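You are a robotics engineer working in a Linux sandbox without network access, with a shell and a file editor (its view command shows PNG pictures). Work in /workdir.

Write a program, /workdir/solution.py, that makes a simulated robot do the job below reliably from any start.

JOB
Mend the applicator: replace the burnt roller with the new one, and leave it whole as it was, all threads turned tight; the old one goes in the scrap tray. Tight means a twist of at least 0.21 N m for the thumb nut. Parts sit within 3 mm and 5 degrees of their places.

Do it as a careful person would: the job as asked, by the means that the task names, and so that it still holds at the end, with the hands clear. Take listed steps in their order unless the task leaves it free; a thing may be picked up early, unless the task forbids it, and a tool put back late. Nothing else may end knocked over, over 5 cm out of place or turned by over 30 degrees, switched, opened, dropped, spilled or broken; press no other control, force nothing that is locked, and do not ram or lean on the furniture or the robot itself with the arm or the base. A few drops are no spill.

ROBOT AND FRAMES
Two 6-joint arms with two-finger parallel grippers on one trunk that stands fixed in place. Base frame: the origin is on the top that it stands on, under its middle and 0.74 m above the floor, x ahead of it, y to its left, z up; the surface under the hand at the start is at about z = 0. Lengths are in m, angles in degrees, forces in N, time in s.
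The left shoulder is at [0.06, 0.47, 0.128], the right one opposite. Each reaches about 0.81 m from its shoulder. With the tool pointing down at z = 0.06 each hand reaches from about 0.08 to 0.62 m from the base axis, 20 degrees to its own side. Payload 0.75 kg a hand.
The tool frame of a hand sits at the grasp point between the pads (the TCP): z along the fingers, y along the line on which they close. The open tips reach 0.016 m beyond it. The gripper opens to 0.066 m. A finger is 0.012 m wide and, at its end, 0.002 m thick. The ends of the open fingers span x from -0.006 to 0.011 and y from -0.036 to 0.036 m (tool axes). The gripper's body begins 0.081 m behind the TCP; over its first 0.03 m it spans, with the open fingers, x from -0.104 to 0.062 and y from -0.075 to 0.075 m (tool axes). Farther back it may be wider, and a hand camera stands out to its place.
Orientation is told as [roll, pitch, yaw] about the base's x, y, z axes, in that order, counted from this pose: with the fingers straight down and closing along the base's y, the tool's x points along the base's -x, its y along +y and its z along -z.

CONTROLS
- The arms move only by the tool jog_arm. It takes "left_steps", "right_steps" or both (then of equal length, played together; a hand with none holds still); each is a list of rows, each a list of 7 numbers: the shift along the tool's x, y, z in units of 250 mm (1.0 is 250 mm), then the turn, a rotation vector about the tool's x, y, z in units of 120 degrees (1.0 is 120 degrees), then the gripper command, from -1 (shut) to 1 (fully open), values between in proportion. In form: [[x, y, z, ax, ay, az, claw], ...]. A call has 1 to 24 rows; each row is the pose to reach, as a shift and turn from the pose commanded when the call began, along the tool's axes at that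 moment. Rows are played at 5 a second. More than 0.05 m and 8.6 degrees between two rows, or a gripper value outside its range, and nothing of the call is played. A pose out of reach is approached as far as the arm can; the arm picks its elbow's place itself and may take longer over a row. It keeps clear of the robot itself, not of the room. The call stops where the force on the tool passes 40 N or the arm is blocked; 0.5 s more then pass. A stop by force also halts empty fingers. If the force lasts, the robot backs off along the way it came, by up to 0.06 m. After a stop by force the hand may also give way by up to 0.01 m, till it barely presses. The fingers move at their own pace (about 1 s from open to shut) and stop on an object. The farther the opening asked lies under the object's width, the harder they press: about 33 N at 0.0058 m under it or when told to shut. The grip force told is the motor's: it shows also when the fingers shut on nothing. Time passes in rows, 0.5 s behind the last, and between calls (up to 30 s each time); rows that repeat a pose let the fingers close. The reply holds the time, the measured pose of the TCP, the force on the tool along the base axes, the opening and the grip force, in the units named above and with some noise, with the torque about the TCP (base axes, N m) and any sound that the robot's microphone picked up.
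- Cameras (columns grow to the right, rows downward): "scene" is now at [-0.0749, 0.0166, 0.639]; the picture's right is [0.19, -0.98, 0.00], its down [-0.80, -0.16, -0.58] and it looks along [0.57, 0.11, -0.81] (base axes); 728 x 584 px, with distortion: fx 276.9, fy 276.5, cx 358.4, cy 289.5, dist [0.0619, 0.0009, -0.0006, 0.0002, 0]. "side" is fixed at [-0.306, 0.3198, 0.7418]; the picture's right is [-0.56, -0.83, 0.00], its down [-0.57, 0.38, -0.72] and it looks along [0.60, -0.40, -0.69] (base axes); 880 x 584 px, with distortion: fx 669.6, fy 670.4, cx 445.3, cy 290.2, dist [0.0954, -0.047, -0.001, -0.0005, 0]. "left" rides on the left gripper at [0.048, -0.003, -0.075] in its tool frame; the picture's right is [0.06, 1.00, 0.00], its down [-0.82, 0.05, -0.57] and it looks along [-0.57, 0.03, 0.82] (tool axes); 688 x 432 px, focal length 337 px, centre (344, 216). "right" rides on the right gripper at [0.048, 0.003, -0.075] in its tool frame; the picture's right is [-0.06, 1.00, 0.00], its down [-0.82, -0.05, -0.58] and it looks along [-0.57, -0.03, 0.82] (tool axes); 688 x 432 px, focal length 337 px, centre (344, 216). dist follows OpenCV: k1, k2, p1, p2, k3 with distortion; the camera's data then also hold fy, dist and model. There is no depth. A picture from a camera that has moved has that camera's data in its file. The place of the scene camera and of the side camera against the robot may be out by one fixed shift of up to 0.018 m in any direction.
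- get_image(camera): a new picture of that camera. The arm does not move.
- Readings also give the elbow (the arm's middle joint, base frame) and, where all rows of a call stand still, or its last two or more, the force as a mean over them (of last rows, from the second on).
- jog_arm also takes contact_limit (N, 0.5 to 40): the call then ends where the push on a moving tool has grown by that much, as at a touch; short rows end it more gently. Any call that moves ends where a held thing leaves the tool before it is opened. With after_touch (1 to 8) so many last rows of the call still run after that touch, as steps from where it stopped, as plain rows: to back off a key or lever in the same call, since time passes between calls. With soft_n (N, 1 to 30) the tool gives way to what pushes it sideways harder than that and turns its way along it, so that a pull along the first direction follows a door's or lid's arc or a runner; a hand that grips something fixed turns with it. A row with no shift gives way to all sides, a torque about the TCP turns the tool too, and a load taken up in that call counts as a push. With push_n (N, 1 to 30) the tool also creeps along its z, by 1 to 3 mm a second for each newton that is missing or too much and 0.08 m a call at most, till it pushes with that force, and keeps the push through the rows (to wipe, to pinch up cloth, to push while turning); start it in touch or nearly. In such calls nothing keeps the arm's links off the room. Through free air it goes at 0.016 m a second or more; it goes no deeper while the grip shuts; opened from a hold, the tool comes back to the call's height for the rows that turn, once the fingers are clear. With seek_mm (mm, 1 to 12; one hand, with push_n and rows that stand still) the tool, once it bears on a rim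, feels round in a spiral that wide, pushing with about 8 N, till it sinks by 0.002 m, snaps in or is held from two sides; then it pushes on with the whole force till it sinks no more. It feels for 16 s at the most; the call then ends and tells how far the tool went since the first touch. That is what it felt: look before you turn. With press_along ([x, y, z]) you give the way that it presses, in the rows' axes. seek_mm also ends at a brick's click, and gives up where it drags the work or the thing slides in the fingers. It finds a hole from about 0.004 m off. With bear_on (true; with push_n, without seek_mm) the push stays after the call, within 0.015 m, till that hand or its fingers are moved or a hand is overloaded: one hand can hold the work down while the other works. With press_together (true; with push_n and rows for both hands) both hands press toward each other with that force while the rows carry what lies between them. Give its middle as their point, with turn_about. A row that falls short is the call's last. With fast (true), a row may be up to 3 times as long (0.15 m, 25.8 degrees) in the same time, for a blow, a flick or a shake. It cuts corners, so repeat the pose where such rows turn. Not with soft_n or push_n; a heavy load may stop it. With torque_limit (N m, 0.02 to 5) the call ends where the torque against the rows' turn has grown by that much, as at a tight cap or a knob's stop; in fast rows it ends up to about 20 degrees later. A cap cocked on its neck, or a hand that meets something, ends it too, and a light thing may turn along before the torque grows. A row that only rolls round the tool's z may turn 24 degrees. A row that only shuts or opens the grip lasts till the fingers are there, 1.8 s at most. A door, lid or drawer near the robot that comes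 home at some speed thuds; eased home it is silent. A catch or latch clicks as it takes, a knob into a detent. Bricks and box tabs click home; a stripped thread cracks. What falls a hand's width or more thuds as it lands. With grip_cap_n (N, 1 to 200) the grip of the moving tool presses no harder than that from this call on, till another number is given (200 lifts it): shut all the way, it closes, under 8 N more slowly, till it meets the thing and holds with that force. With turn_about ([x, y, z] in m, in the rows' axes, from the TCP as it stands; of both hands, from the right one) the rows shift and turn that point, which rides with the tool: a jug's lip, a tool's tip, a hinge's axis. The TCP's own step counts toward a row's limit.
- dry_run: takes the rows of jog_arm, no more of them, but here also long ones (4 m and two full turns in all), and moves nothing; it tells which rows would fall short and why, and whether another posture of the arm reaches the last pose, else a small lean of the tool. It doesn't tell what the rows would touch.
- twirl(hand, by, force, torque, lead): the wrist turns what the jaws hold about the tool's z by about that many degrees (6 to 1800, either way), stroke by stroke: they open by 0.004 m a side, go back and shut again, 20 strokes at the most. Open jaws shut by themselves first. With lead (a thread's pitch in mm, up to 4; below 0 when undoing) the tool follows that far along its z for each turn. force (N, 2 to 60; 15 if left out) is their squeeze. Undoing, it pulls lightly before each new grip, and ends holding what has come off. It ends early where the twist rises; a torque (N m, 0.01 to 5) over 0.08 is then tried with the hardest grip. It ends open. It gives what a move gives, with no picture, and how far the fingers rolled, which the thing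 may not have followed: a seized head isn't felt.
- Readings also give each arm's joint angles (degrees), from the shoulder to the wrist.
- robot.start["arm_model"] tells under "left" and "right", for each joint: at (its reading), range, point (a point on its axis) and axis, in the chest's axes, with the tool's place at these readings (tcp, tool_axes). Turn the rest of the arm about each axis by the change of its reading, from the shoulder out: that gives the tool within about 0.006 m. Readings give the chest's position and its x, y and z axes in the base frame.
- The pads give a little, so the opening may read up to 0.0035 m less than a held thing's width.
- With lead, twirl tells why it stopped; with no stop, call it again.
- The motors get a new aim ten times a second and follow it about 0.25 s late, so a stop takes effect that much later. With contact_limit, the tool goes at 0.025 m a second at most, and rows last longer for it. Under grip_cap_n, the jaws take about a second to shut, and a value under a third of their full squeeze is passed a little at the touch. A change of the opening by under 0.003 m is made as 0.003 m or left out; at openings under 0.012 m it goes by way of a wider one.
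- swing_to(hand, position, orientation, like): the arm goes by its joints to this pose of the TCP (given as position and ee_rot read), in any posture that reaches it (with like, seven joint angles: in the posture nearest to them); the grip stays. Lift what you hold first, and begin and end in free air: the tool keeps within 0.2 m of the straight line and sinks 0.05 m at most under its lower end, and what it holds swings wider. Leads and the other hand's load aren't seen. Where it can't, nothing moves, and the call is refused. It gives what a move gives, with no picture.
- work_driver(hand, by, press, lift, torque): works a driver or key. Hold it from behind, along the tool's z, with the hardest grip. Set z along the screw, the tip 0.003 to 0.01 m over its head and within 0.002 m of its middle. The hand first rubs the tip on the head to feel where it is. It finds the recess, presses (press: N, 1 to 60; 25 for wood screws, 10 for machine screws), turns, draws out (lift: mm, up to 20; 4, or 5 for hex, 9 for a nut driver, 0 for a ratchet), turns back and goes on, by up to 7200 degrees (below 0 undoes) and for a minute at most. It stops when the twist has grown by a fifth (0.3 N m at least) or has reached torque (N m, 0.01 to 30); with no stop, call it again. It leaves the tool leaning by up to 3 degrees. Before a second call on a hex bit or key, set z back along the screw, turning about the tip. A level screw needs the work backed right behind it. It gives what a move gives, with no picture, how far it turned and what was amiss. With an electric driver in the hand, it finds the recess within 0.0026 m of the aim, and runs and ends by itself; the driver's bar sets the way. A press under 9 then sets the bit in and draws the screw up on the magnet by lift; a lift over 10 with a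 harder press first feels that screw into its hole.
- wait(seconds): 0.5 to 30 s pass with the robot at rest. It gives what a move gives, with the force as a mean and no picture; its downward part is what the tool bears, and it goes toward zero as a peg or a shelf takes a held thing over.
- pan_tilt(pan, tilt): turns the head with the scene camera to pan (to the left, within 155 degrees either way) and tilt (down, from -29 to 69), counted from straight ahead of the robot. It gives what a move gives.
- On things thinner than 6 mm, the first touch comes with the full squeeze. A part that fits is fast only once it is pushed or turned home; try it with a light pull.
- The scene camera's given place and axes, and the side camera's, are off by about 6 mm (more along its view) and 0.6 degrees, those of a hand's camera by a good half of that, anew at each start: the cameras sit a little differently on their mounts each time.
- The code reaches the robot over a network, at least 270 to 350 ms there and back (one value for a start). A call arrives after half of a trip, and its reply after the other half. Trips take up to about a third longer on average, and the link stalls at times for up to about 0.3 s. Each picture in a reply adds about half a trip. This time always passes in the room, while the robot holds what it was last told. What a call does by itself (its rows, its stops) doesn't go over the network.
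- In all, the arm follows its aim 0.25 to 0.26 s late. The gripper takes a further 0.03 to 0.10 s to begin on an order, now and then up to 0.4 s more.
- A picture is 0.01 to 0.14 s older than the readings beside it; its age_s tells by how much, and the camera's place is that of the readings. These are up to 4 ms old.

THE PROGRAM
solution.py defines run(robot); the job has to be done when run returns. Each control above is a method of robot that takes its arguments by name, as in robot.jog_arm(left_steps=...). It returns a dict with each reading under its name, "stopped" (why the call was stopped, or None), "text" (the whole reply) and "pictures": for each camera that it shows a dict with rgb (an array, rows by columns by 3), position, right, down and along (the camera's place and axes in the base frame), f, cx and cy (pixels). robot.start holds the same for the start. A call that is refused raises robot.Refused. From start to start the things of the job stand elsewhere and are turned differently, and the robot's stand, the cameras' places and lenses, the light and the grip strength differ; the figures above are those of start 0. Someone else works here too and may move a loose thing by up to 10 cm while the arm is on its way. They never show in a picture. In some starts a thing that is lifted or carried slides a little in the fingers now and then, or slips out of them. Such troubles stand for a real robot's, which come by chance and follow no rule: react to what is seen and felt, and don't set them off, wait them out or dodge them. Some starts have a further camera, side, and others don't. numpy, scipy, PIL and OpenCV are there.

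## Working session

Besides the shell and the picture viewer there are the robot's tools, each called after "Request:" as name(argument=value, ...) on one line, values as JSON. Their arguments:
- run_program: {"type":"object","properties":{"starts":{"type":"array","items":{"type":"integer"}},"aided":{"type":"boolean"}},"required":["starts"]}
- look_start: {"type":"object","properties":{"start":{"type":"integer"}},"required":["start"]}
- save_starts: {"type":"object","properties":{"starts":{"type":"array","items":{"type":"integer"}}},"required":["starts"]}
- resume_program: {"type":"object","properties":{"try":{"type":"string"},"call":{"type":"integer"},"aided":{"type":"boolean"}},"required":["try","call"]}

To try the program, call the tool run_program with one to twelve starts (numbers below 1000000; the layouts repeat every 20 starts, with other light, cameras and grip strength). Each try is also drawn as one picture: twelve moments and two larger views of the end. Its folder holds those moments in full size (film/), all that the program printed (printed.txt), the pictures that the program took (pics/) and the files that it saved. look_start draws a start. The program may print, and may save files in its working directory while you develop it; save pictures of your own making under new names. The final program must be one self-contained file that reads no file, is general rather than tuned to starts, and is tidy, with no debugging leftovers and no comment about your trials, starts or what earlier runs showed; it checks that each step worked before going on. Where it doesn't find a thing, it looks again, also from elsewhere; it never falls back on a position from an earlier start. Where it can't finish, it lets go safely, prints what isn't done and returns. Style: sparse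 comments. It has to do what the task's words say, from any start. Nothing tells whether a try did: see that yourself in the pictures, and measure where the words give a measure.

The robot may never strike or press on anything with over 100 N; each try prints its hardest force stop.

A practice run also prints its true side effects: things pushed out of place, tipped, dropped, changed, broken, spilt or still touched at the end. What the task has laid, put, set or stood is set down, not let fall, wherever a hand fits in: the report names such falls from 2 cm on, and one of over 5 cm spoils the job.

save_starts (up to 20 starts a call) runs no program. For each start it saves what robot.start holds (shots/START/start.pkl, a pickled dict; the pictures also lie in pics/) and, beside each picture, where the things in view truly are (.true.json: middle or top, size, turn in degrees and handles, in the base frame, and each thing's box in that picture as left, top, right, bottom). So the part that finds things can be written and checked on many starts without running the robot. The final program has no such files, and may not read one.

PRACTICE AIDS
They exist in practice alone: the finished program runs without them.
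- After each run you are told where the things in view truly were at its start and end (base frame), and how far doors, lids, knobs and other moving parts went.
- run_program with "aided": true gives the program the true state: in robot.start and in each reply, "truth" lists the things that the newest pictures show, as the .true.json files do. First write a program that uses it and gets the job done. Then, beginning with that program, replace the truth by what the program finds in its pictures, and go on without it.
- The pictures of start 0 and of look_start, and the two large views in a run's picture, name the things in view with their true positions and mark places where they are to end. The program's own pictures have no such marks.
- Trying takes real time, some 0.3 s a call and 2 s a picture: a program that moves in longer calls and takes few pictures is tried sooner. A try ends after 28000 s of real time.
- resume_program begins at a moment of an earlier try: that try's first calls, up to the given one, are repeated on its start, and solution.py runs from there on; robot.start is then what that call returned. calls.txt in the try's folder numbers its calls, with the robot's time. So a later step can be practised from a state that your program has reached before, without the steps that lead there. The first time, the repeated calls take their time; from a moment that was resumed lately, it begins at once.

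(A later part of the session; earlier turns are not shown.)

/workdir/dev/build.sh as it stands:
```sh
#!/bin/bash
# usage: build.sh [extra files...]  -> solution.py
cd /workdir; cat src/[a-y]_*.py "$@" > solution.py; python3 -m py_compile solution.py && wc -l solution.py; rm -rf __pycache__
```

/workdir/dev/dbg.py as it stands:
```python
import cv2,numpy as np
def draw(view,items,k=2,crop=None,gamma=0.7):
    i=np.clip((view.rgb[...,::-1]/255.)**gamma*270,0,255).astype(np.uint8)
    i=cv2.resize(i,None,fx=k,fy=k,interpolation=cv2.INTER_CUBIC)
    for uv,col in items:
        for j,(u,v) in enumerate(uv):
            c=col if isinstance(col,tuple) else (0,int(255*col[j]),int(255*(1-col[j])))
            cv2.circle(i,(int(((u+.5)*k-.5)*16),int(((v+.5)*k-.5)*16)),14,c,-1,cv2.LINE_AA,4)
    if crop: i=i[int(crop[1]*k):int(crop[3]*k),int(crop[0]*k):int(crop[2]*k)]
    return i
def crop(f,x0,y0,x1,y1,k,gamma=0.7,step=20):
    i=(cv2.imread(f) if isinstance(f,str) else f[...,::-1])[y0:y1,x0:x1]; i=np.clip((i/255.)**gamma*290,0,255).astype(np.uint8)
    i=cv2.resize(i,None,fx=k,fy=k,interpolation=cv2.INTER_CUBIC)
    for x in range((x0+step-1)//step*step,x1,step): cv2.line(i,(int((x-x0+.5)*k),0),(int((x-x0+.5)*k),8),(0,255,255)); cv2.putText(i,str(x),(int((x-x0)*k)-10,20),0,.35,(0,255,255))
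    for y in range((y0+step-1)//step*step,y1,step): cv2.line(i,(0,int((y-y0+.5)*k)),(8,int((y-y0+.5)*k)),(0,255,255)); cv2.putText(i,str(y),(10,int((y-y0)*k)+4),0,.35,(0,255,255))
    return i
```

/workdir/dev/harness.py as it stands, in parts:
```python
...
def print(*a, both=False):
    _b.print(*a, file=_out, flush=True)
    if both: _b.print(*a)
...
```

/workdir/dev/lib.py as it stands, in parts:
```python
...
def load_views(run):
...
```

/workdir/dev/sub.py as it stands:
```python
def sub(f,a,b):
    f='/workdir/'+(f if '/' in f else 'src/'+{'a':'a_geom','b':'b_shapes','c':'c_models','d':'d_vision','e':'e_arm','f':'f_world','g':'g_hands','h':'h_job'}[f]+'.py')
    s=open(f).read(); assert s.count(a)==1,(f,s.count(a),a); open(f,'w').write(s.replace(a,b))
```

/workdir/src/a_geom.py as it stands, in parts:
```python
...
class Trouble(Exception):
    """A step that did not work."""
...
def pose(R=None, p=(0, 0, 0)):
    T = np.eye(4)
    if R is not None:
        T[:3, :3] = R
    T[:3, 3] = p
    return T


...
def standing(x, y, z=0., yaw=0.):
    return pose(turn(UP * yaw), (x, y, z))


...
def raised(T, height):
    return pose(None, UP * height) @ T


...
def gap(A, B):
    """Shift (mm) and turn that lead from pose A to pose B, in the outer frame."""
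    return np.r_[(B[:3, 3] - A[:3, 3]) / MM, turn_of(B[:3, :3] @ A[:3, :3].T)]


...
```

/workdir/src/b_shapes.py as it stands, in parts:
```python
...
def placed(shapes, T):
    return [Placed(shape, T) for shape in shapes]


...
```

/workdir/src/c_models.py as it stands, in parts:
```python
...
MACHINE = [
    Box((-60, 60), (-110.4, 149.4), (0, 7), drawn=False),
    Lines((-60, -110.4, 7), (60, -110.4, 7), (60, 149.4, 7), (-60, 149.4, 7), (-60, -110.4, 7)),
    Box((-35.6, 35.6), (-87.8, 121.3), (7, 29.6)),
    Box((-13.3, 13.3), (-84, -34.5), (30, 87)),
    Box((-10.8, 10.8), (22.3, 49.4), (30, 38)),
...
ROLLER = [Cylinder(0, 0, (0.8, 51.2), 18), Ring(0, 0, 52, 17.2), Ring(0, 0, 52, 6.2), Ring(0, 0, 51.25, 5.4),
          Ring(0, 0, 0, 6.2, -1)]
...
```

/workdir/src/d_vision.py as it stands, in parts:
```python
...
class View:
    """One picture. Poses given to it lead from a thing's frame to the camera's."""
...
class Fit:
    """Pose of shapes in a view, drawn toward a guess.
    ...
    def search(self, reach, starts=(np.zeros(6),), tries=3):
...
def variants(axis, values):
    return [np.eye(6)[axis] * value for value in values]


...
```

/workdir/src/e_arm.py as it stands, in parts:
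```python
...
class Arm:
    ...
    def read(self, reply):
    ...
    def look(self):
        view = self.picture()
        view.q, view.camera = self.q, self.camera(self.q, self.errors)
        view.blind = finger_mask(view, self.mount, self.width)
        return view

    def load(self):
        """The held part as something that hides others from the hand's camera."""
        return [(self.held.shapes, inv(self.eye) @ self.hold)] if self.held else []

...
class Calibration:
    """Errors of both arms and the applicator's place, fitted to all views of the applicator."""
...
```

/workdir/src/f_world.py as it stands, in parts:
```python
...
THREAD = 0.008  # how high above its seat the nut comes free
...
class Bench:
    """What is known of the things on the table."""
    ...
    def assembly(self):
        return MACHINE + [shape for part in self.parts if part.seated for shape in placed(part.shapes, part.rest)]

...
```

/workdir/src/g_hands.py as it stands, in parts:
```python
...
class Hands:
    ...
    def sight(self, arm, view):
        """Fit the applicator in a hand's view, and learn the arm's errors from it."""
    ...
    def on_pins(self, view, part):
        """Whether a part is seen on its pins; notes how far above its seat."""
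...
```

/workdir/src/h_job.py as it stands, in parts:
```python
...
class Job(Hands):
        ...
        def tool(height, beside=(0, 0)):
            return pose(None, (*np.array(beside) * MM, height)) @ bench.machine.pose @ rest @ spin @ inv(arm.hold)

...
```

Request:
run_program(starts=[200022,200023,200024,200025,314159,271828,577215,662607], aided=false)

```text
start 200022: the program ran to its end; ended at 640 s after 322 calls; force stops 0; side effects: none; picture: runs/040_start200022/film.png
truly, at the start (base frame, m): new roller middle [0.325, -0.265, 0.026], turned 16.0 degrees; bearing bridge middle [0.28, -0.025, 0.093], turned -90.0 degrees; thumb nut middle [0.28, -0.036, 0.109], turned -90.0 degrees; burnt roller middle [0.28, 0.01, 0.06], turned -90.0 degrees; scrap tray top [0.159, 0.186, 0.004], turned -124.0 degrees; applicator leaflet middle [0.567, 0.093, 0.133], turned -91.0 degrees; scrap tray middle [0.159, 0.186, 0.015], turned -124.0 degrees
truly, at the end (base frame, m): new roller middle [0.28, 0.01, 0.06], turned 46.0 degrees; bearing bridge middle [0.28, -0.025, 0.093], turned -90.0 degrees; thumb nut middle [0.28, -0.036, 0.109], turned 4.0 degrees; burnt roller middle [0.158, 0.183, 0.03], turned -79.0 degrees; scrap tray top [0.159, 0.186, 0.004], turned -124.0 degrees; scrap tray middle [0.159, 0.186, 0.015], turned -124.0 degrees
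Done; the thumb nut took a twist of 0.58 N m.

start 200023: the program ran to its end; ended at 693 s after 367 calls; force stops 0; side effects: none; picture: runs/040_start200023/film.png
truly, at the start (base frame, m): new roller middle [0.298, -0.224, 0.026], turned -58.0 degrees; bearing bridge middle [0.18, -0.075, 0.093], turned -90.0 degrees; thumb nut middle [0.18, -0.086, 0.109], turned -90.0 degrees; burnt roller middle [0.18, -0.04, 0.06], turned -90.0 degrees; scrap tray top [0.228, 0.222, 0.004], turned -122.0 degrees; applicator leaflet middle [0.472, -0.036, 0.133], turned -92.0 degrees; scrap tray middle [0.228, 0.222, 0.015], turned -122.0 degrees
truly, at the end (base frame, m): new roller middle [0.18, -0.04, 0.06], turned -15.0 degrees; bearing bridge middle [0.18, -0.075, 0.093], turned -90.0 degrees; thumb nut middle [0.18, -0.086, 0.109], turned 10.0 degrees; burnt roller middle [0.231, 0.22, 0.03], turned -63.0 degrees; scrap tray top [0.228, 0.222, 0.004], turned -122.0 degrees; scrap tray middle [0.228, 0.222, 0.015], turned -122.0 degrees; applicator leaflet middle [0.472, -0.036, 0.133], turned -92.0 degrees
Done; the thumb nut took a twist of 0.54 N m.

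start 200024: the program ran to its end; ended at 653 s after 331 calls; force stops 0; side effects: none; picture: runs/040_start200024/film.png
truly, at the start (base frame, m): new roller middle [0.384, -0.148, 0.026], turned 155.0 degrees; bearing bridge middle [0.28, -0.025, 0.093], turned -90.0 degrees; thumb nut middle [0.28, -0.036, 0.109], turned -90.0 degrees; burnt roller middle [0.28, 0.01, 0.06], turned -90.0 degrees; scrap tray top [0.167, 0.286, 0.004], turned -117.0 degrees; applicator leaflet middle [0.593, -0.004, 0.133], turned -97.0 degrees; scrap tray middle [0.167, 0.286, 0.015], turned -117.0 degrees
truly, at the end (base frame, m): new roller middle [0.28, 0.01, 0.06], turned -179.0 degrees; bearing bridge middle [0.28, -0.025, 0.093], turned -90.0 degrees; thumb nut middle [0.28, -0.036, 0.109], turned 7.0 degrees; burnt roller middle [0.172, 0.283, 0.03], turned -37.0 degrees; scrap tray top [0.167, 0.285, 0.004], turned -117.0 degrees; scrap tray middle [0.167, 0.285, 0.015], turned -117.0 degrees
Done; the thumb nut took a twist of 0.53 N m.

start 200025: the program ran to its end; ended at 693 s after 367 calls; force stops 0; side effects: none; picture: runs/040_start200025/film.png
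truly, at the start (base frame, m): new roller middle [0.223, -0.028, 0.026], turned 75.0 degrees; bearing bridge middle [0.33, 0.025, 0.093], turned -90.0 degrees; thumb nut middle [0.33, 0.014, 0.109], turned -90.0 degrees; burnt roller middle [0.33, 0.06, 0.06], turned -90.0 degrees; scrap tray top [0.327, 0.338, 0.004], turned -75.0 degrees; scrap tray middle [0.327, 0.338, 0.015], turned -75.0 degrees; applicator leaflet middle [0.623, 0.088, 0.133], turned -82.0 degrees
truly, at the end (base frame, m): new roller middle [0.33, 0.06, 0.06], turned 74.0 degrees; bearing bridge middle [0.33, 0.025, 0.093], turned -90.0 degrees; thumb nut middle [0.33, 0.014, 0.109], turned 133.0 degrees; burnt roller middle [0.331, 0.337, 0.03], turned 1.0 degrees; scrap tray top [0.327, 0.338, 0.004], turned -75.0 degrees; scrap tray middle [0.327, 0.338, 0.015], turned -75.0 degrees
Done; the thumb nut took a twist of 0.53 N m.

start 314159: the program ran to its end; ended at 695 s after 358 calls; force stops 0; side effects: none; picture: runs/040_start314159/film.png
truly, at the start (base frame, m): new roller middle [0.313, -0.234, 0.026], turned -136.0 degrees; bearing bridge middle [0.28, -0.075, 0.093], turned -90.0 degrees; thumb nut middle [0.28, -0.086, 0.109], turned -90.0 degrees; burnt roller middle [0.28, -0.04, 0.06], turned -90.0 degrees; scrap tray top [0.256, 0.21, 0.004], turned -87.0 degrees; scrap tray middle [0.256, 0.21, 0.015], turned -87.0 degrees; applicator leaflet middle [0.585, 0.003, 0.133], turned -100.0 degrees
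truly, at the end (base frame, m): new roller middle [0.28, -0.04, 0.06], turned -105.0 degrees; bearing bridge middle [0.28, -0.075, 0.093], turned -90.0 degrees; thumb nut middle [0.28, -0.086, 0.109], turned 8.0 degrees; burnt roller middle [0.257, 0.208, 0.03], turned -42.0 degrees; scrap tray top [0.256, 0.21, 0.004], turned -87.0 degrees; scrap tray middle [0.256, 0.21, 0.015], turned -87.0 degrees
Done; the thumb nut took a twist of 0.54 N m.

start 271828: the program ran to its end; ended at 849 s after 449 calls; force stops 0; side effects: none; picture: runs/040_start271828/film.png
truly, at the start (base frame, m): new roller middle [0.209, -0.2, 0.026], turned 129.0 degrees; bearing bridge middle [0.28, -0.075, 0.093], turned -90.0 degrees; thumb nut middle [0.28, -0.086, 0.109], turned -90.0 degrees; burnt roller middle [0.28, -0.04, 0.06], turned -90.0 degrees; scrap tray top [0.255, 0.204, 0.004], turned -77.0 degrees; applicator leaflet middle [0.539, 0.036, 0.133], turned -70.0 degrees; scrap tray middle [0.255, 0.204, 0.015], turned -77.0 degrees
truly, at the end (base frame, m): new roller middle [0.28, -0.04, 0.06], turned -15.0 degrees; bearing bridge middle [0.28, -0.075, 0.093], turned -90.0 degrees; thumb nut middle [0.28, -0.086, 0.109], turned -141.0 degrees; burnt roller middle [0.258, 0.199, 0.03], turned -46.0 degrees; scrap tray top [0.255, 0.203, 0.004], turned -77.0 degrees; scrap tray middle [0.255, 0.203, 0.015], turned -77.0 degrees
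Setback: the bridge slipped from the fingers.
Setback: the right hand does not make out the applicator.
Done; the thumb nut took a twist of 0.50 N m.

start 577215: the program ran to its end; ended at 701 s after 374 calls; force stops 0; side effects: none; picture: runs/040_start577215/film.png
truly, at the start (base frame, m): new roller middle [0.133, -0.158, 0.026], turned 156.0 degrees; bearing bridge middle [0.33, -0.025, 0.093], turned -90.0 degrees; thumb nut middle [0.33, -0.036, 0.109], turned -90.0 degrees; burnt roller middle [0.33, 0.01, 0.06], turned -90.0 degrees; scrap tray top [0.387, 0.28, 0.004], turned -101.0 degrees; scrap tray middle [0.387, 0.28, 0.015], turned -101.0 degrees; applicator leaflet middle [0.601, 0.14, 0.133], turned -86.0 degrees
truly, at the end (base frame, m): new roller middle [0.33, 0.01, 0.06], turned 157.0 degrees; bearing bridge middle [0.33, -0.025, 0.093], turned -90.0 degrees; thumb nut middle [0.33, -0.036, 0.109], turned 127.0 degrees; burnt roller middle [0.39, 0.277, 0.03], turned -41.0 degrees; scrap tray top [0.388, 0.28, 0.004], turned -101.0 degrees; scrap tray middle [0.388, 0.28, 0.015], turned -101.0 degrees
Done; the thumb nut took a twist of 0.54 N m.

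start 662607: the program ran to its end; ended at 672 s after 349 calls; force stops 0; side effects: none; picture: runs/040_start662607/film.png
truly, at the start (base frame, m): new roller middle [0.112, -0.057, 0.026], turned 33.0 degrees; bearing bridge middle [0.23, -0.025, 0.093], turned -90.0 degrees; thumb nut middle [0.23, -0.036, 0.109], turned -90.0 degrees; burnt roller middle [0.23, 0.01, 0.06], turned -90.0 degrees; scrap tray top [0.171, 0.282, 0.004], turned -105.0 degrees; applicator leaflet middle [0.448, -0.089, 0.133], turned -80.0 degrees; scrap tray middle [0.171, 0.282, 0.015], turned -105.0 degrees
truly, at the end (base frame, m): new roller middle [0.23, 0.01, 0.06], turned 20.0 degrees; bearing bridge middle [0.23, -0.025, 0.093], turned -90.0 degrees; thumb nut middle [0.23, -0.036, 0.109], turned 154.0 degrees; burnt roller middle [0.175, 0.281, 0.03], turned -30.0 degrees; scrap tray top [0.171, 0.282, 0.004], turned -105.0 degrees; scrap tray middle [0.171, 0.282, 0.015], turned -105.0 degrees; applicator leaflet middle [0.448, -0.089, 0.133], turned -80.0 degrees
Done; the thumb nut took a twist of 0.57 N m.
```

View /workdir/runs/040_start271828/film.png

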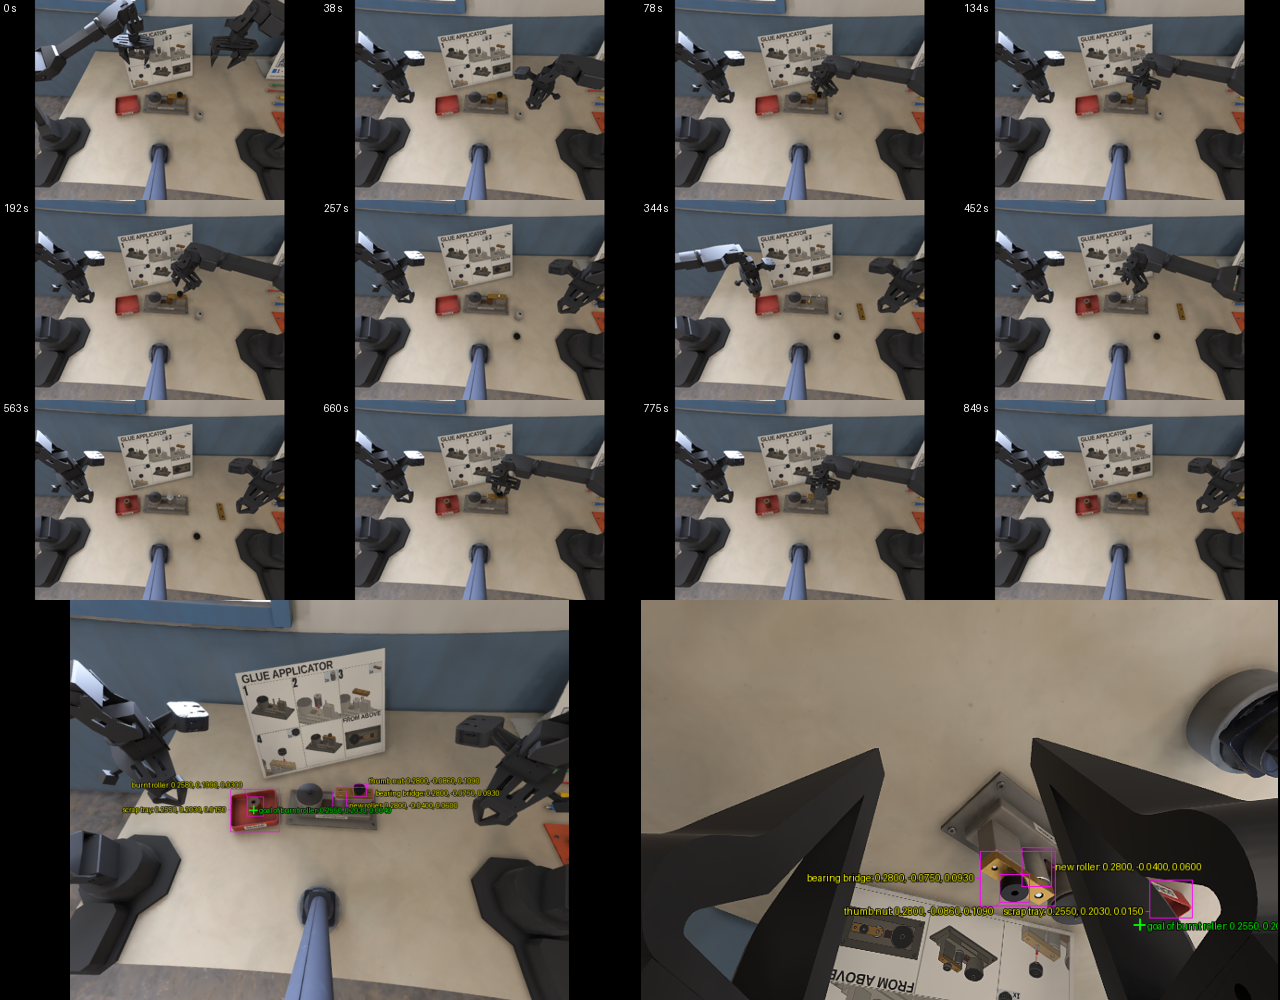

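```bash
cd /workdir/runs/040_start271828 && ls pics/*.png | tr '\n' ' '; cat /workdir/dev/mont.py
```

```text
pics/000_left.png pics/000_right.png pics/000_scene.png pics/000_side.png pics/006_scene.png pics/007_scene.png pics/009_right.png pics/012_right.png pics/015_right.png pics/019_right.png pics/022_right.png pics/027_right.png pics/103_right.png pics/108_right.png pics/114_right.png pics/117_right.png pics/129_right.png pics/132_right.png pics/144_scene.png pics/147_right.png pics/152_right.png pics/158_right.png pics/161_right.png pics/171_right.png pics/174_scene.png pics/176_left.png pics/178_left.png pics/180_left.png pics/184_left.png pics/190_left.png pics/193_left.png pics/195_left.png pics/205_left.png pics/208_scene.png pics/211_right.png pics/213_right.png pics/221_right.png pics/223_right.png pics/262_right.png pics/267_right.png pics/269_right.png pics/276_right.png pics/279_right.png pics/289_right.png pics/291_scene.png pics/294_right.png pics/296_right.png pics/303_right.png pics/305_right.png pics/337_right.png pics/339_scene.png pics/342_right.png pics/344_right.png pics/351_right.png pics/353_right.png pics/375_right.png pics/379_scene.png pics/382_right.png pics/384_right.png pics/391_right.png pics/393_right.png pics/405_right.png pics/409_right.png pics/466_right.png pics/498_scene.png import sys,cv2,numpy as np
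def mont(ims,out,cols=2,scale=1.0):
    ims=[cv2.imread(i) if isinstance(i,str) else i for i in ims]
    h=max(i.shape[0] for i in ims); w=max(i.shape[1] for i in ims)
    ims=[np.pad(i,((0,h-i.shape[0]),(0,w-i.shape[1]),(0,0))) for i in ims]
    while len(ims)%cols: ims.append(np.zeros_like(ims[0]))
    m=np.vstack([np.hstack(ims[r:r+cols]) for r in range(0,len(ims),cols)])
    if scale!=1: m=cv2.resize(m,None,fx=scale,fy=scale,interpolation=cv2.INTER_AREA if scale<1 else cv2.INTER_CUBIC)
    cv2.imwrite(out,m)
if __name__=='__main__':
    mont(sys.argv[4:],sys.argv[1],int(sys.argv[2]),float(sys.argv[3]))
```

```bash
cd /workdir/runs/040_start271828/pics && python3 /workdir/dev/mont.py /workdir/dev/m.png 3 0.66 279_right.png 289_right.png 296_right.png 303_right.png 305_right.png 337_right.png 351_right.png 353_right.png 375_right.png
```

```text
(no output)
```

View /workdir/dev/m.png

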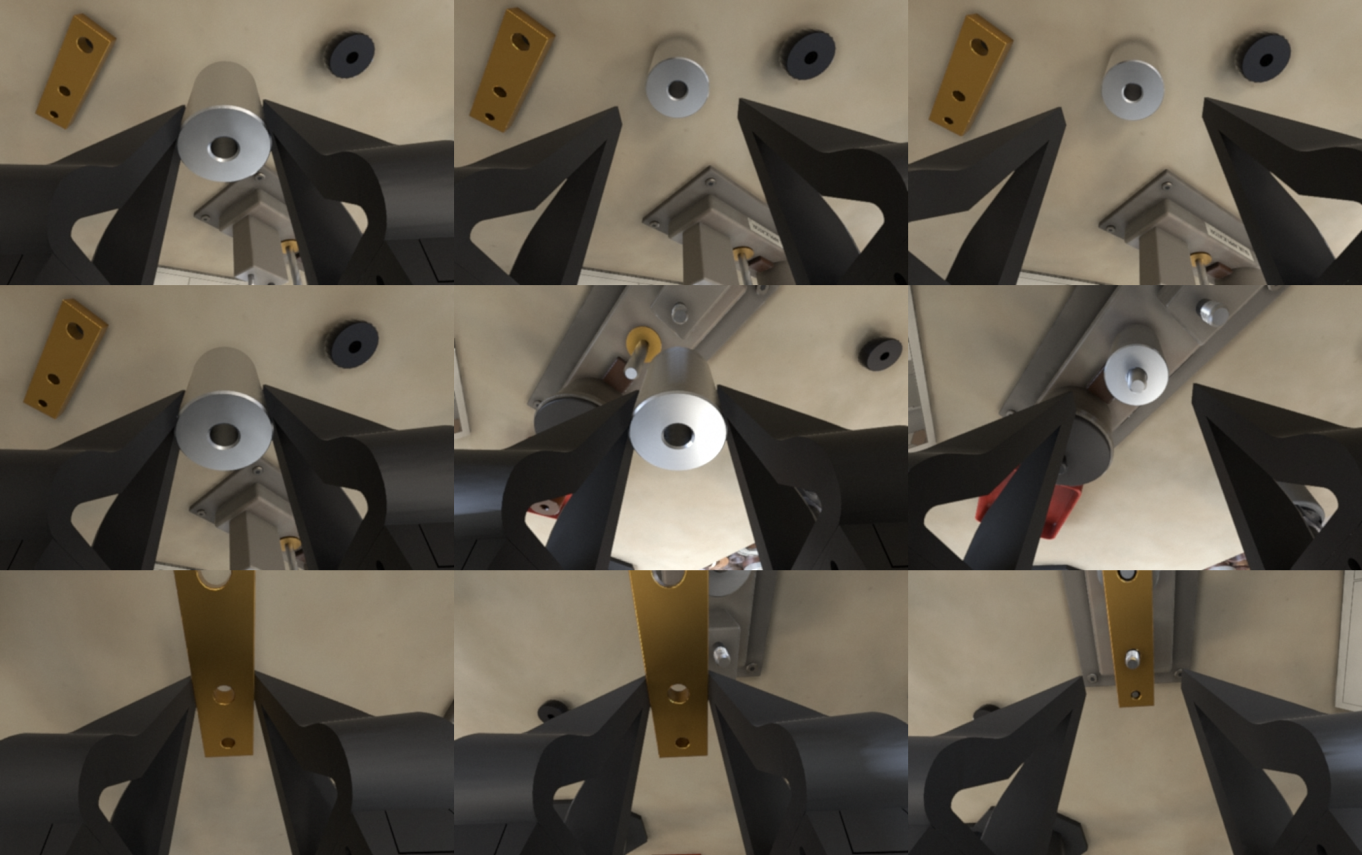

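```bash
cd /workdir/runs/040_start271828/pics && python3 /workdir/dev/mont.py /workdir/dev/m.png 2 1 262_right.png 267_right.png 269_right.png 276_right.png; sed -n '218,275p' ../calls.txt | awk '{printf "%s:%s ",$1,$4}'
```

```text
218:jog_arm 219:jog_arm 220:jog_arm 221:jog_arm 222:jog_arm 223:jog_arm 224:get_image 225:jog_arm 226:jog_arm 227:jog_arm 228:get_image 229:jog_arm 230:get_image 231:jog_arm 232:jog_arm 233:jog_arm 234:jog_arm 235:jog_arm 236:jog_arm 237:get_image 238:jog_arm 239:jog_arm 240:get_image 241:jog_arm 242:jog_arm 243:jog_arm 244:jog_arm 245:jog_arm 246:jog_arm 247:jog_arm 248:jog_arm 249:get_image 250:jog_arm 251:get_image 252:jog_arm 253:jog_arm 254:get_image 255:jog_arm 256:get_image 257:jog_arm 258:jog_arm 259:jog_arm 260:jog_arm 261:jog_arm 262:jog_arm 263:get_image 264:jog_arm 265:get_image 266:jog_arm 267:jog_arm 268:jog_arm 269:jog_arm 270:jog_arm 271:jog_arm 272:jog_arm 273:jog_arm 274:jog_arm 275:jog_arm 
```

View /workdir/dev/m.png

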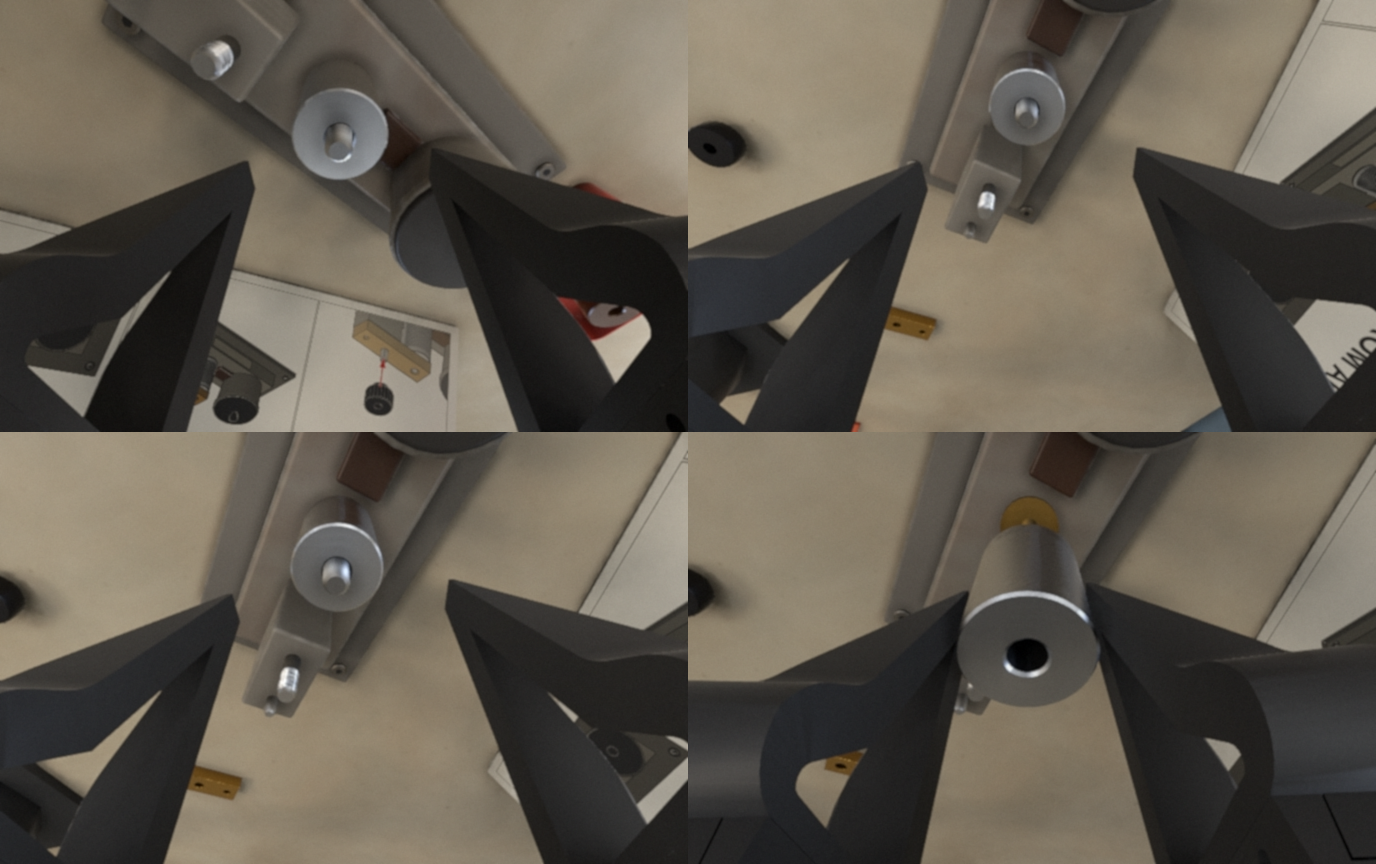

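```bash
cd /workdir/dev && cat > t_sight.py <<'E'
from lib import *
import random
from multiprocessing import Pool
def one(run):
    try: V=load_views(run)
    except Exception as e: return []
    txt=open(f'/workdir/runs/{run}/detail.txt').read(); b=Bench(); out=[]; r=random.Random(1)
    import re
    ns={int(n):float(q) for n,q in re.findall(r'#(\d+) sight \w+ q (\S+)',txt)}
    for v in V:
        if v.n not in ns or not hasattr(v,'poses') or v.n<30: continue
        for t in b.parts: t.seated=t.name in v.seated; t.rise=0
        held=[p for p in b.parts if p.name==v.held]
        others=[(held[0].shapes,inv(v.camera)@v.tool@v.hold)] if held else []
        a=r.uniform(0,6.3); T=pose(None,(0.014*np.cos(a),0.014*np.sin(a),0))@v.poses['applicator']
        fit=Fit(v,b.assembly(),inv(v.camera)@T,(2,2,2,1,1,1),Calibration.PIVOT,others).search(16,tries=3)
        out.append((ns[v.n],float(fit.quality),float(norm(gap(fit.pose@pose(None,Calibration.PIVOT),v.poses['applicator']@pose(None,Calibration.PIVOT))[:3]))))
    return out
if __name__=='__main__':
    p=json.load(open('/workdir/runs/040_start271828/pics/262_right.json')); p['rgb']=cv2.imread('/workdir/runs/040_start271828/pics/262_right.png')[...,::-1]
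    v=View(p); m=np.zeros(v.blind.shape,np.uint8)
    for poly in ([(0,255),(248,155),(260,190),(195,432),(0,432)],[(425,140),(688,205),(688,432),(520,432)]): cv2.fillPoly(m,[np.array(poly)],1)
    v.blind=m>0
    W=MACHINE+placed(ROLLER,standing(0,0,.034))
    f=Fit(v,W,inv(v.camera)@standing(.28,-.04),(12,12,10,3,3,3),Calibration.PIVOT).search(70,variants(5,(-4,0,4)),tries=8)
    for n,s in (('with roller',W),('without',MACHINE)):
        g=Fit(v,s,f.T,(2,2,2,1,1,1),Calibration.PIVOT).search(16); print(n,round(g.quality,2),g.count)
    runs=[r.split('/')[-1] for r in sorted(glob.glob('/workdir/runs/03[01]_*'))]
    with Pool(2) as p: R=np.array(sum(p.map(one,runs,1),[]))
    print(len(R),'true',np.sort(R[:,0])[:10],'false',np.sort(R[R[:,2]>5,1])[-12:].round(2),np.median(R[:,1]), 'ratio', np.sort((R[:,1]/R[:,0])[R[:,2]>5])[-5:].round(2))
E
OMP_NUM_THREADS=1 python3 t_sight.py
```

```text
with roller 0.42 710
without 0.34 662
242 true [0.4  0.4  0.41 0.42 0.45 0.45 0.45 0.46 0.47 0.47] false [0.51 0.52 0.52 0.52 0.54 0.55 0.55 0.61 0.62 0.66 0.68 0.7 ] 0.46419046337506564 ratio [0.99 0.99 0.99 1.   1.01]
```

```bash
cd /workdir/dev && python3 - <<'E'
from sub import sub
sub('h',"""        view = arm.look()
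        self.sight(arm, view)
        if not self.on_pins(view, part):
            raise Trouble(f'the {part.name} is not on its seat')
""","""        view, part.seated = arm.look(), True
        with suppress(Trouble):
            self.sight(arm, view)
        if not self.on_pins(view, part):
            raise Trouble(f'the {part.name} is not on its seat')
""")
sub('h',"""        rest = raised(part.seat, THREAD if part is bench.nut else 0.)
        entry = part.entry - (rest - part.seat)[2, 3]
""","""        rise = THREAD if part is bench.nut else 0.
        rest, entry = raised(part.seat, rise), part.entry - rise
""")
sub('h',"view, part.seated = arm.look(), True","view, part.seated, part.rise = arm.look(), True, rise")
E
cd /workdir; sed -n '/def mount/,/def inspect/p' src/h_job.py; sed -n '/def lose/,/def may_have/p' src/f_world.py
```

```text
    def mount(self, part):
        bench = self.bench
        rise = THREAD if part is bench.nut else 0.
        rest, entry = raised(part.seat, rise), part.entry - rise
        arm, end = self.fetch(part, [bench.machine.pose @ rest], entry + 0.02)
        spin = standing(0, 0, 0, yaw_of(inv(bench.machine.pose) @ end)) if len(part.spins) > 1 else np.eye(4)
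        tilt = tilt_of(end @ inv(arm.hold))

        def tool(height, beside=(0, 0)):
            return pose(None, (*np.array(beside) * MM, height)) @ bench.machine.pose @ rest @ spin @ inv(arm.hold)

        for beside in TRIES:
            aside = [tool(entry + 0.02) @ pose(None, (0, side, 0)) for side in (-0.028, 0.028)]
            self.travel(arm, min(aside, key=lambda T: self.effort(arm, T, 0., arm.width, bench.solids(part))))
            view = arm.look()
            self.see_hold(arm, view)
            self.sight(arm, view)
            if tilt_of(tool(0)) > tilt + 12:
                raise Trouble(f'the {part.name} has tipped in the fingers')
            for last in (False, False, False, True):
                arm.move(tool(entry + 0.018, beside), pace=10)
                arm.move(tool(entry + 0.011, beside), pace=5)
                if norm(arm.move(tool(entry + 0.004, beside), pace=4)[:2]) < 0.7 or last:
                    break
            if arm.lower(tool(0, beside), entry + 0.004, 0.003, 9) < 0.003:
                break
            arm.rise(tool(entry + 0.02)[2, 3] - arm.tool[2, 3], pace=8)
        else:
            raise Trouble(f'the {part.name} does not go on')
        self.let_go(arm)
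        view, part.seated, part.rise = arm.look(), True, rise
        with suppress(Trouble):
            self.sight(arm, view)
        if not self.on_pins(view, part):
            raise Trouble(f'the {part.name} is not on its seat')

    def inspect(self):
    def lose(self):
        if self.pose is not None:
            self.last_seen = apply(self.pose, self.middle)
        self.pose, self.seated = None, False

    @property
    def may_have_fallen(self):
    def lose(self):
        if self.pose is not None:
            self.aloft = apply(self.pose, self.points)[:, 2].min() > 0.003
            if self.before is not None:
                self.before.mask(apply(self.pose, self.points))
        super().lose()

    @property
    def may_have_fallen(self):
```

```bash
cd /workdir/dev && python3 - <<'E'
from sub import sub
sub('g',"""            self.sight(arm, view)
            if self.on_pins(view, thing):
""","""            with suppress(Trouble):
                self.sight(arm, view)
            if self.on_pins(view, thing):
""")
E
cd /workdir && dev/build.sh; awk 'length>120{print FNR": "$0}' solution.py; md5sum solution.py; cp solution.py dev/final_v3.py; python3 -c "
import random
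r=random.Random(7); s=[r.randrange(15000,49999)*20+k%20 for k in range(60)]
for i in range(0,60,10): print(s[i:i+10])"
```

```text
1734 solution.py
0bad67056a20bc6833a2ba743b5240e7  solution.py
[724440, 497721, 817502, 363283, 394944, 423365, 779306, 376027, 965108, 581409]
[349150, 412651, 868392, 848113, 391574, 615455, 418896, 856437, 377478, 462279]
[592600, 381081, 819922, 364983, 589764, 361045, 474546, 679587, 849368, 489069]
[454390, 704331, 536892, 435073, 546254, 788115, 427716, 382297, 378138, 569959]
[950660, 996921, 860442, 711743, 910264, 893985, 773926, 692907, 625608, 535629]
[619950, 407291, 693552, 988393, 948954, 750215, 888296, 677417, 395958, 454759]
```

Request:
run_program(starts=[724440,497721,817502,363283,394944,423365,779306,376027], aided=false)

```text
start 724440: the program ran to its end; ended at 677 s after 359 calls; force stops 0; side effects: none; picture: runs/041_start724440/film.png
truly, at the start (base frame, m): new roller middle [0.334, -0.236, 0.026], turned 151.0 degrees; bearing bridge middle [0.28, -0.075, 0.093], turned -90.0 degrees; thumb nut middle [0.28, -0.086, 0.109], turned -90.0 degrees; burnt roller middle [0.28, -0.04, 0.06], turned -90.0 degrees; scrap tray top [0.153, 0.215, 0.004], turned -104.0 degrees; applicator leaflet middle [0.5, 0.078, 0.133], turned -79.0 degrees; scrap tray middle [0.153, 0.215, 0.015], turned -104.0 degrees
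truly, at the end (base frame, m): new roller middle [0.28, -0.04, 0.06], turned -145.0 degrees; bearing bridge middle [0.28, -0.075, 0.093], turned -90.0 degrees; thumb nut middle [0.28, -0.086, 0.109], turned -35.0 degrees; burnt roller middle [0.15, 0.212, 0.03], turned -58.0 degrees; scrap tray top [0.153, 0.215, 0.004], turned -104.0 degrees; scrap tray middle [0.153, 0.215, 0.015], turned -104.0 degrees; applicator leaflet middle [0.5, 0.078, 0.133], turned -79.0 degrees
Setback: the thumb nut is not where it was.
Done; the thumb nut took a twist of 0.52 N m.

start 497721: the program ran to its end; ended at 747 s after 391 calls; force stops 0; side effects: none; picture: runs/041_start497721/film.png
truly, at the start (base frame, m): new roller middle [0.19, -0.222, 0.026], turned 37.0 degrees; bearing bridge middle [0.28, -0.075, 0.093], turned -90.0 degrees; thumb nut middle [0.28, -0.086, 0.109], turned -90.0 degrees; burnt roller middle [0.28, -0.04, 0.06], turned -90.0 degrees; scrap tray top [0.198, 0.196, 0.004], turned -82.0 degrees; applicator leaflet middle [0.455, -0.173, 0.133], turned -93.0 degrees; scrap tray middle [0.198, 0.196, 0.015], turned -82.0 degrees
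truly, at the end (base frame, m): new roller middle [0.28, -0.04, 0.06], turned 71.0 degrees; bearing bridge middle [0.28, -0.075, 0.093], turned -90.0 degrees; thumb nut middle [0.28, -0.086, 0.109], turned -21.0 degrees; burnt roller middle [0.2, 0.193, 0.03], turned -51.0 degrees; scrap tray top [0.198, 0.196, 0.004], turned -82.0 degrees; scrap tray middle [0.198, 0.196, 0.015], turned -82.0 degrees; applicator leaflet middle [0.455, -0.173, 0.133], turned -93.0 degrees
Setback: the bridge is not where it was.
Done; the thumb nut took a twist of 0.55 N m.

start 817502: the program ran to its end; ended at 678 s after 349 calls; force stops 0; side effects: none; picture: runs/041_start817502/film.png
truly, at the start (base frame, m): new roller middle [0.325, -0.265, 0.026], turned 16.0 degrees; bearing bridge middle [0.28, -0.025, 0.093], turned -90.0 degrees; thumb nut middle [0.28, -0.036, 0.109], turned -90.0 degrees; burnt roller middle [0.28, 0.01, 0.06], turned -90.0 degrees; scrap tray top [0.159, 0.186, 0.004], turned -124.0 degrees; applicator leaflet middle [0.567, 0.093, 0.133], turned -91.0 degrees; scrap tray middle [0.159, 0.186, 0.015], turned -124.0 degrees
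truly, at the end (base frame, m): new roller middle [0.28, 0.01, 0.06], turned 60.0 degrees; bearing bridge middle [0.28, -0.025, 0.093], turned -90.0 degrees; thumb nut middle [0.28, -0.036, 0.109], turned -1.0 degrees; burnt roller middle [0.16, 0.183, 0.03], turned -49.0 degrees; scrap tray top [0.159, 0.186, 0.004], turned -124.0 degrees; scrap tray middle [0.159, 0.186, 0.015], turned -124.0 degrees
Done; the thumb nut took a twist of 0.55 N m.

start 363283: the program ran to its end; ended at 672 s after 348 calls; force stops 0; side effects: none; picture: runs/041_start363283/film.png
truly, at the start (base frame, m): new roller middle [0.298, -0.224, 0.026], turned -58.0 degrees; bearing bridge middle [0.18, -0.075, 0.093], turned -90.0 degrees; thumb nut middle [0.18, -0.086, 0.109], turned -90.0 degrees; burnt roller middle [0.18, -0.04, 0.06], turned -90.0 degrees; scrap tray top [0.228, 0.222, 0.004], turned -122.0 degrees; applicator leaflet middle [0.472, -0.036, 0.133], turned -92.0 degrees; scrap tray middle [0.228, 0.222, 0.015], turned -122.0 degrees
truly, at the end (base frame, m): new roller middle [0.18, -0.04, 0.06], turned -14.0 degrees; bearing bridge middle [0.18, -0.075, 0.093], turned -90.0 degrees; thumb nut middle [0.18, -0.086, 0.109], turned 9.0 degrees; burnt roller middle [0.232, 0.216, 0.03], turned -63.0 degrees; scrap tray top [0.228, 0.222, 0.004], turned -122.0 degrees; scrap tray middle [0.228, 0.222, 0.015], turned -122.0 degrees; applicator leaflet middle [0.472, -0.036, 0.133], turned -92.0 degrees
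Done; the thumb nut took a twist of 0.57 N m.

start 394944: the program ran to its end; ended at 683 s after 371 calls; force stops 0; side effects: none; picture: runs/041_start394944/film.png
truly, at the start (base frame, m): new roller middle [0.384, -0.148, 0.026], turned 155.0 degrees; bearing bridge middle [0.28, -0.025, 0.093], turned -90.0 degrees; thumb nut middle [0.28, -0.036, 0.109], turned -90.0 degrees; burnt roller middle [0.28, 0.01, 0.06], turned -90.0 degrees; scrap tray top [0.167, 0.286, 0.004], turned -117.0 degrees; scrap tray middle [0.167, 0.286, 0.015], turned -117.0 degrees; applicator leaflet middle [0.593, -0.004, 0.133], turned -97.0 degrees
truly, at the end (base frame, m): new roller middle [0.28, 0.01, 0.06], turned -179.0 degrees; bearing bridge middle [0.28, -0.025, 0.093], turned -90.0 degrees; thumb nut middle [0.28, -0.036, 0.109], turned 6.0 degrees; burnt roller middle [0.168, 0.283, 0.03], turned -71.0 degrees; scrap tray top [0.168, 0.284, 0.004], turned -117.0 degrees; scrap tray middle [0.168, 0.284, 0.015], turned -117.0 degrees
Done; the thumb nut took a twist of 0.54 N m.

start 423365: the program ran to its end; ended at 675 s after 348 calls; force stops 0; side effects: none; picture: runs/041_start423365/film.png
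truly, at the start (base frame, m): new roller middle [0.223, -0.028, 0.026], turned 75.0 degrees; bearing bridge middle [0.33, 0.025, 0.093], turned -90.0 degrees; thumb nut middle [0.33, 0.014, 0.109], turned -90.0 degrees; burnt roller middle [0.33, 0.06, 0.06], turned -90.0 degrees; scrap tray top [0.327, 0.338, 0.004], turned -75.0 degrees; scrap tray middle [0.327, 0.338, 0.015], turned -75.0 degrees; applicator leaflet middle [0.623, 0.088, 0.133], turned -82.0 degrees
truly, at the end (base frame, m): new roller middle [0.33, 0.06, 0.06], turned 72.0 degrees; bearing bridge middle [0.33, 0.025, 0.093], turned -90.0 degrees; thumb nut middle [0.33, 0.014, 0.109], turned 139.0 degrees; burnt roller middle [0.339, 0.341, 0.03], turned -45.0 degrees; scrap tray top [0.327, 0.338, 0.004], turned -75.0 degrees; scrap tray middle [0.327, 0.338, 0.015], turned -75.0 degrees
Done; the thumb nut took a twist of 0.52 N m.

start 779306: the program ran to its end; ended at 707 s after 364 calls; force stops 0; side effects: none; picture: runs/041_start779306/film.png
truly, at the start (base frame, m): new roller middle [0.264, -0.206, 0.026], turned -175.0 degrees; bearing bridge middle [0.28, -0.075, 0.093], turned -90.0 degrees; thumb nut middle [0.28, -0.086, 0.109], turned -90.0 degrees; burnt roller middle [0.28, -0.04, 0.06], turned -90.0 degrees; scrap tray top [0.241, 0.249, 0.004], turned -101.0 degrees; applicator leaflet middle [0.473, 0.037, 0.133], turned -91.0 degrees; scrap tray middle [0.241, 0.249, 0.015], turned -101.0 degrees
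truly, at the end (base frame, m): new roller middle [0.28, -0.04, 0.06], turned -134.0 degrees; bearing bridge middle [0.28, -0.075, 0.093], turned -90.0 degrees; thumb nut middle [0.28, -0.086, 0.109], turned -76.0 degrees; burnt roller middle [0.244, 0.247, 0.03], turned -56.0 degrees; scrap tray top [0.241, 0.249, 0.004], turned -101.0 degrees; scrap tray middle [0.241, 0.249, 0.015], turned -101.0 degrees; applicator leaflet middle [0.473, 0.037, 0.133], turned -91.0 degrees
Setback: the thumb nut is not where it was.
Done; the thumb nut took a twist of 0.52 N m.

start 376027: the program ran to its end; ended at 663 s after 343 calls; force stops 0; side effects: none; picture: runs/041_start376027/film.png
truly, at the start (base frame, m): new roller middle [0.112, -0.057, 0.026], turned 33.0 degrees; bearing bridge middle [0.23, -0.025, 0.093], turned -90.0 degrees; thumb nut middle [0.23, -0.036, 0.109], turned -90.0 degrees; burnt roller middle [0.23, 0.01, 0.06], turned -90.0 degrees; scrap tray top [0.171, 0.282, 0.004], turned -105.0 degrees; applicator leaflet middle [0.448, -0.089, 0.133], turned -80.0 degrees; scrap tray middle [0.171, 0.282, 0.015], turned -105.0 degrees
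truly, at the end (base frame, m): new roller middle [0.23, 0.01, 0.06], turned 18.0 degrees; bearing bridge middle [0.23, -0.025, 0.093], turned -90.0 degrees; thumb nut middle [0.23, -0.036, 0.109], turned 125.0 degrees; burnt roller middle [0.172, 0.282, 0.03], turned -30.0 degrees; scrap tray top [0.171, 0.282, 0.004], turned -105.0 degrees; scrap tray middle [0.171, 0.282, 0.015], turned -105.0 degrees; applicator leaflet middle [0.448, -0.089, 0.133], turned -80.0 degrees
Setback: the bridge is not where it was.
Done; the thumb nut took a twist of 0.52 N m.
```

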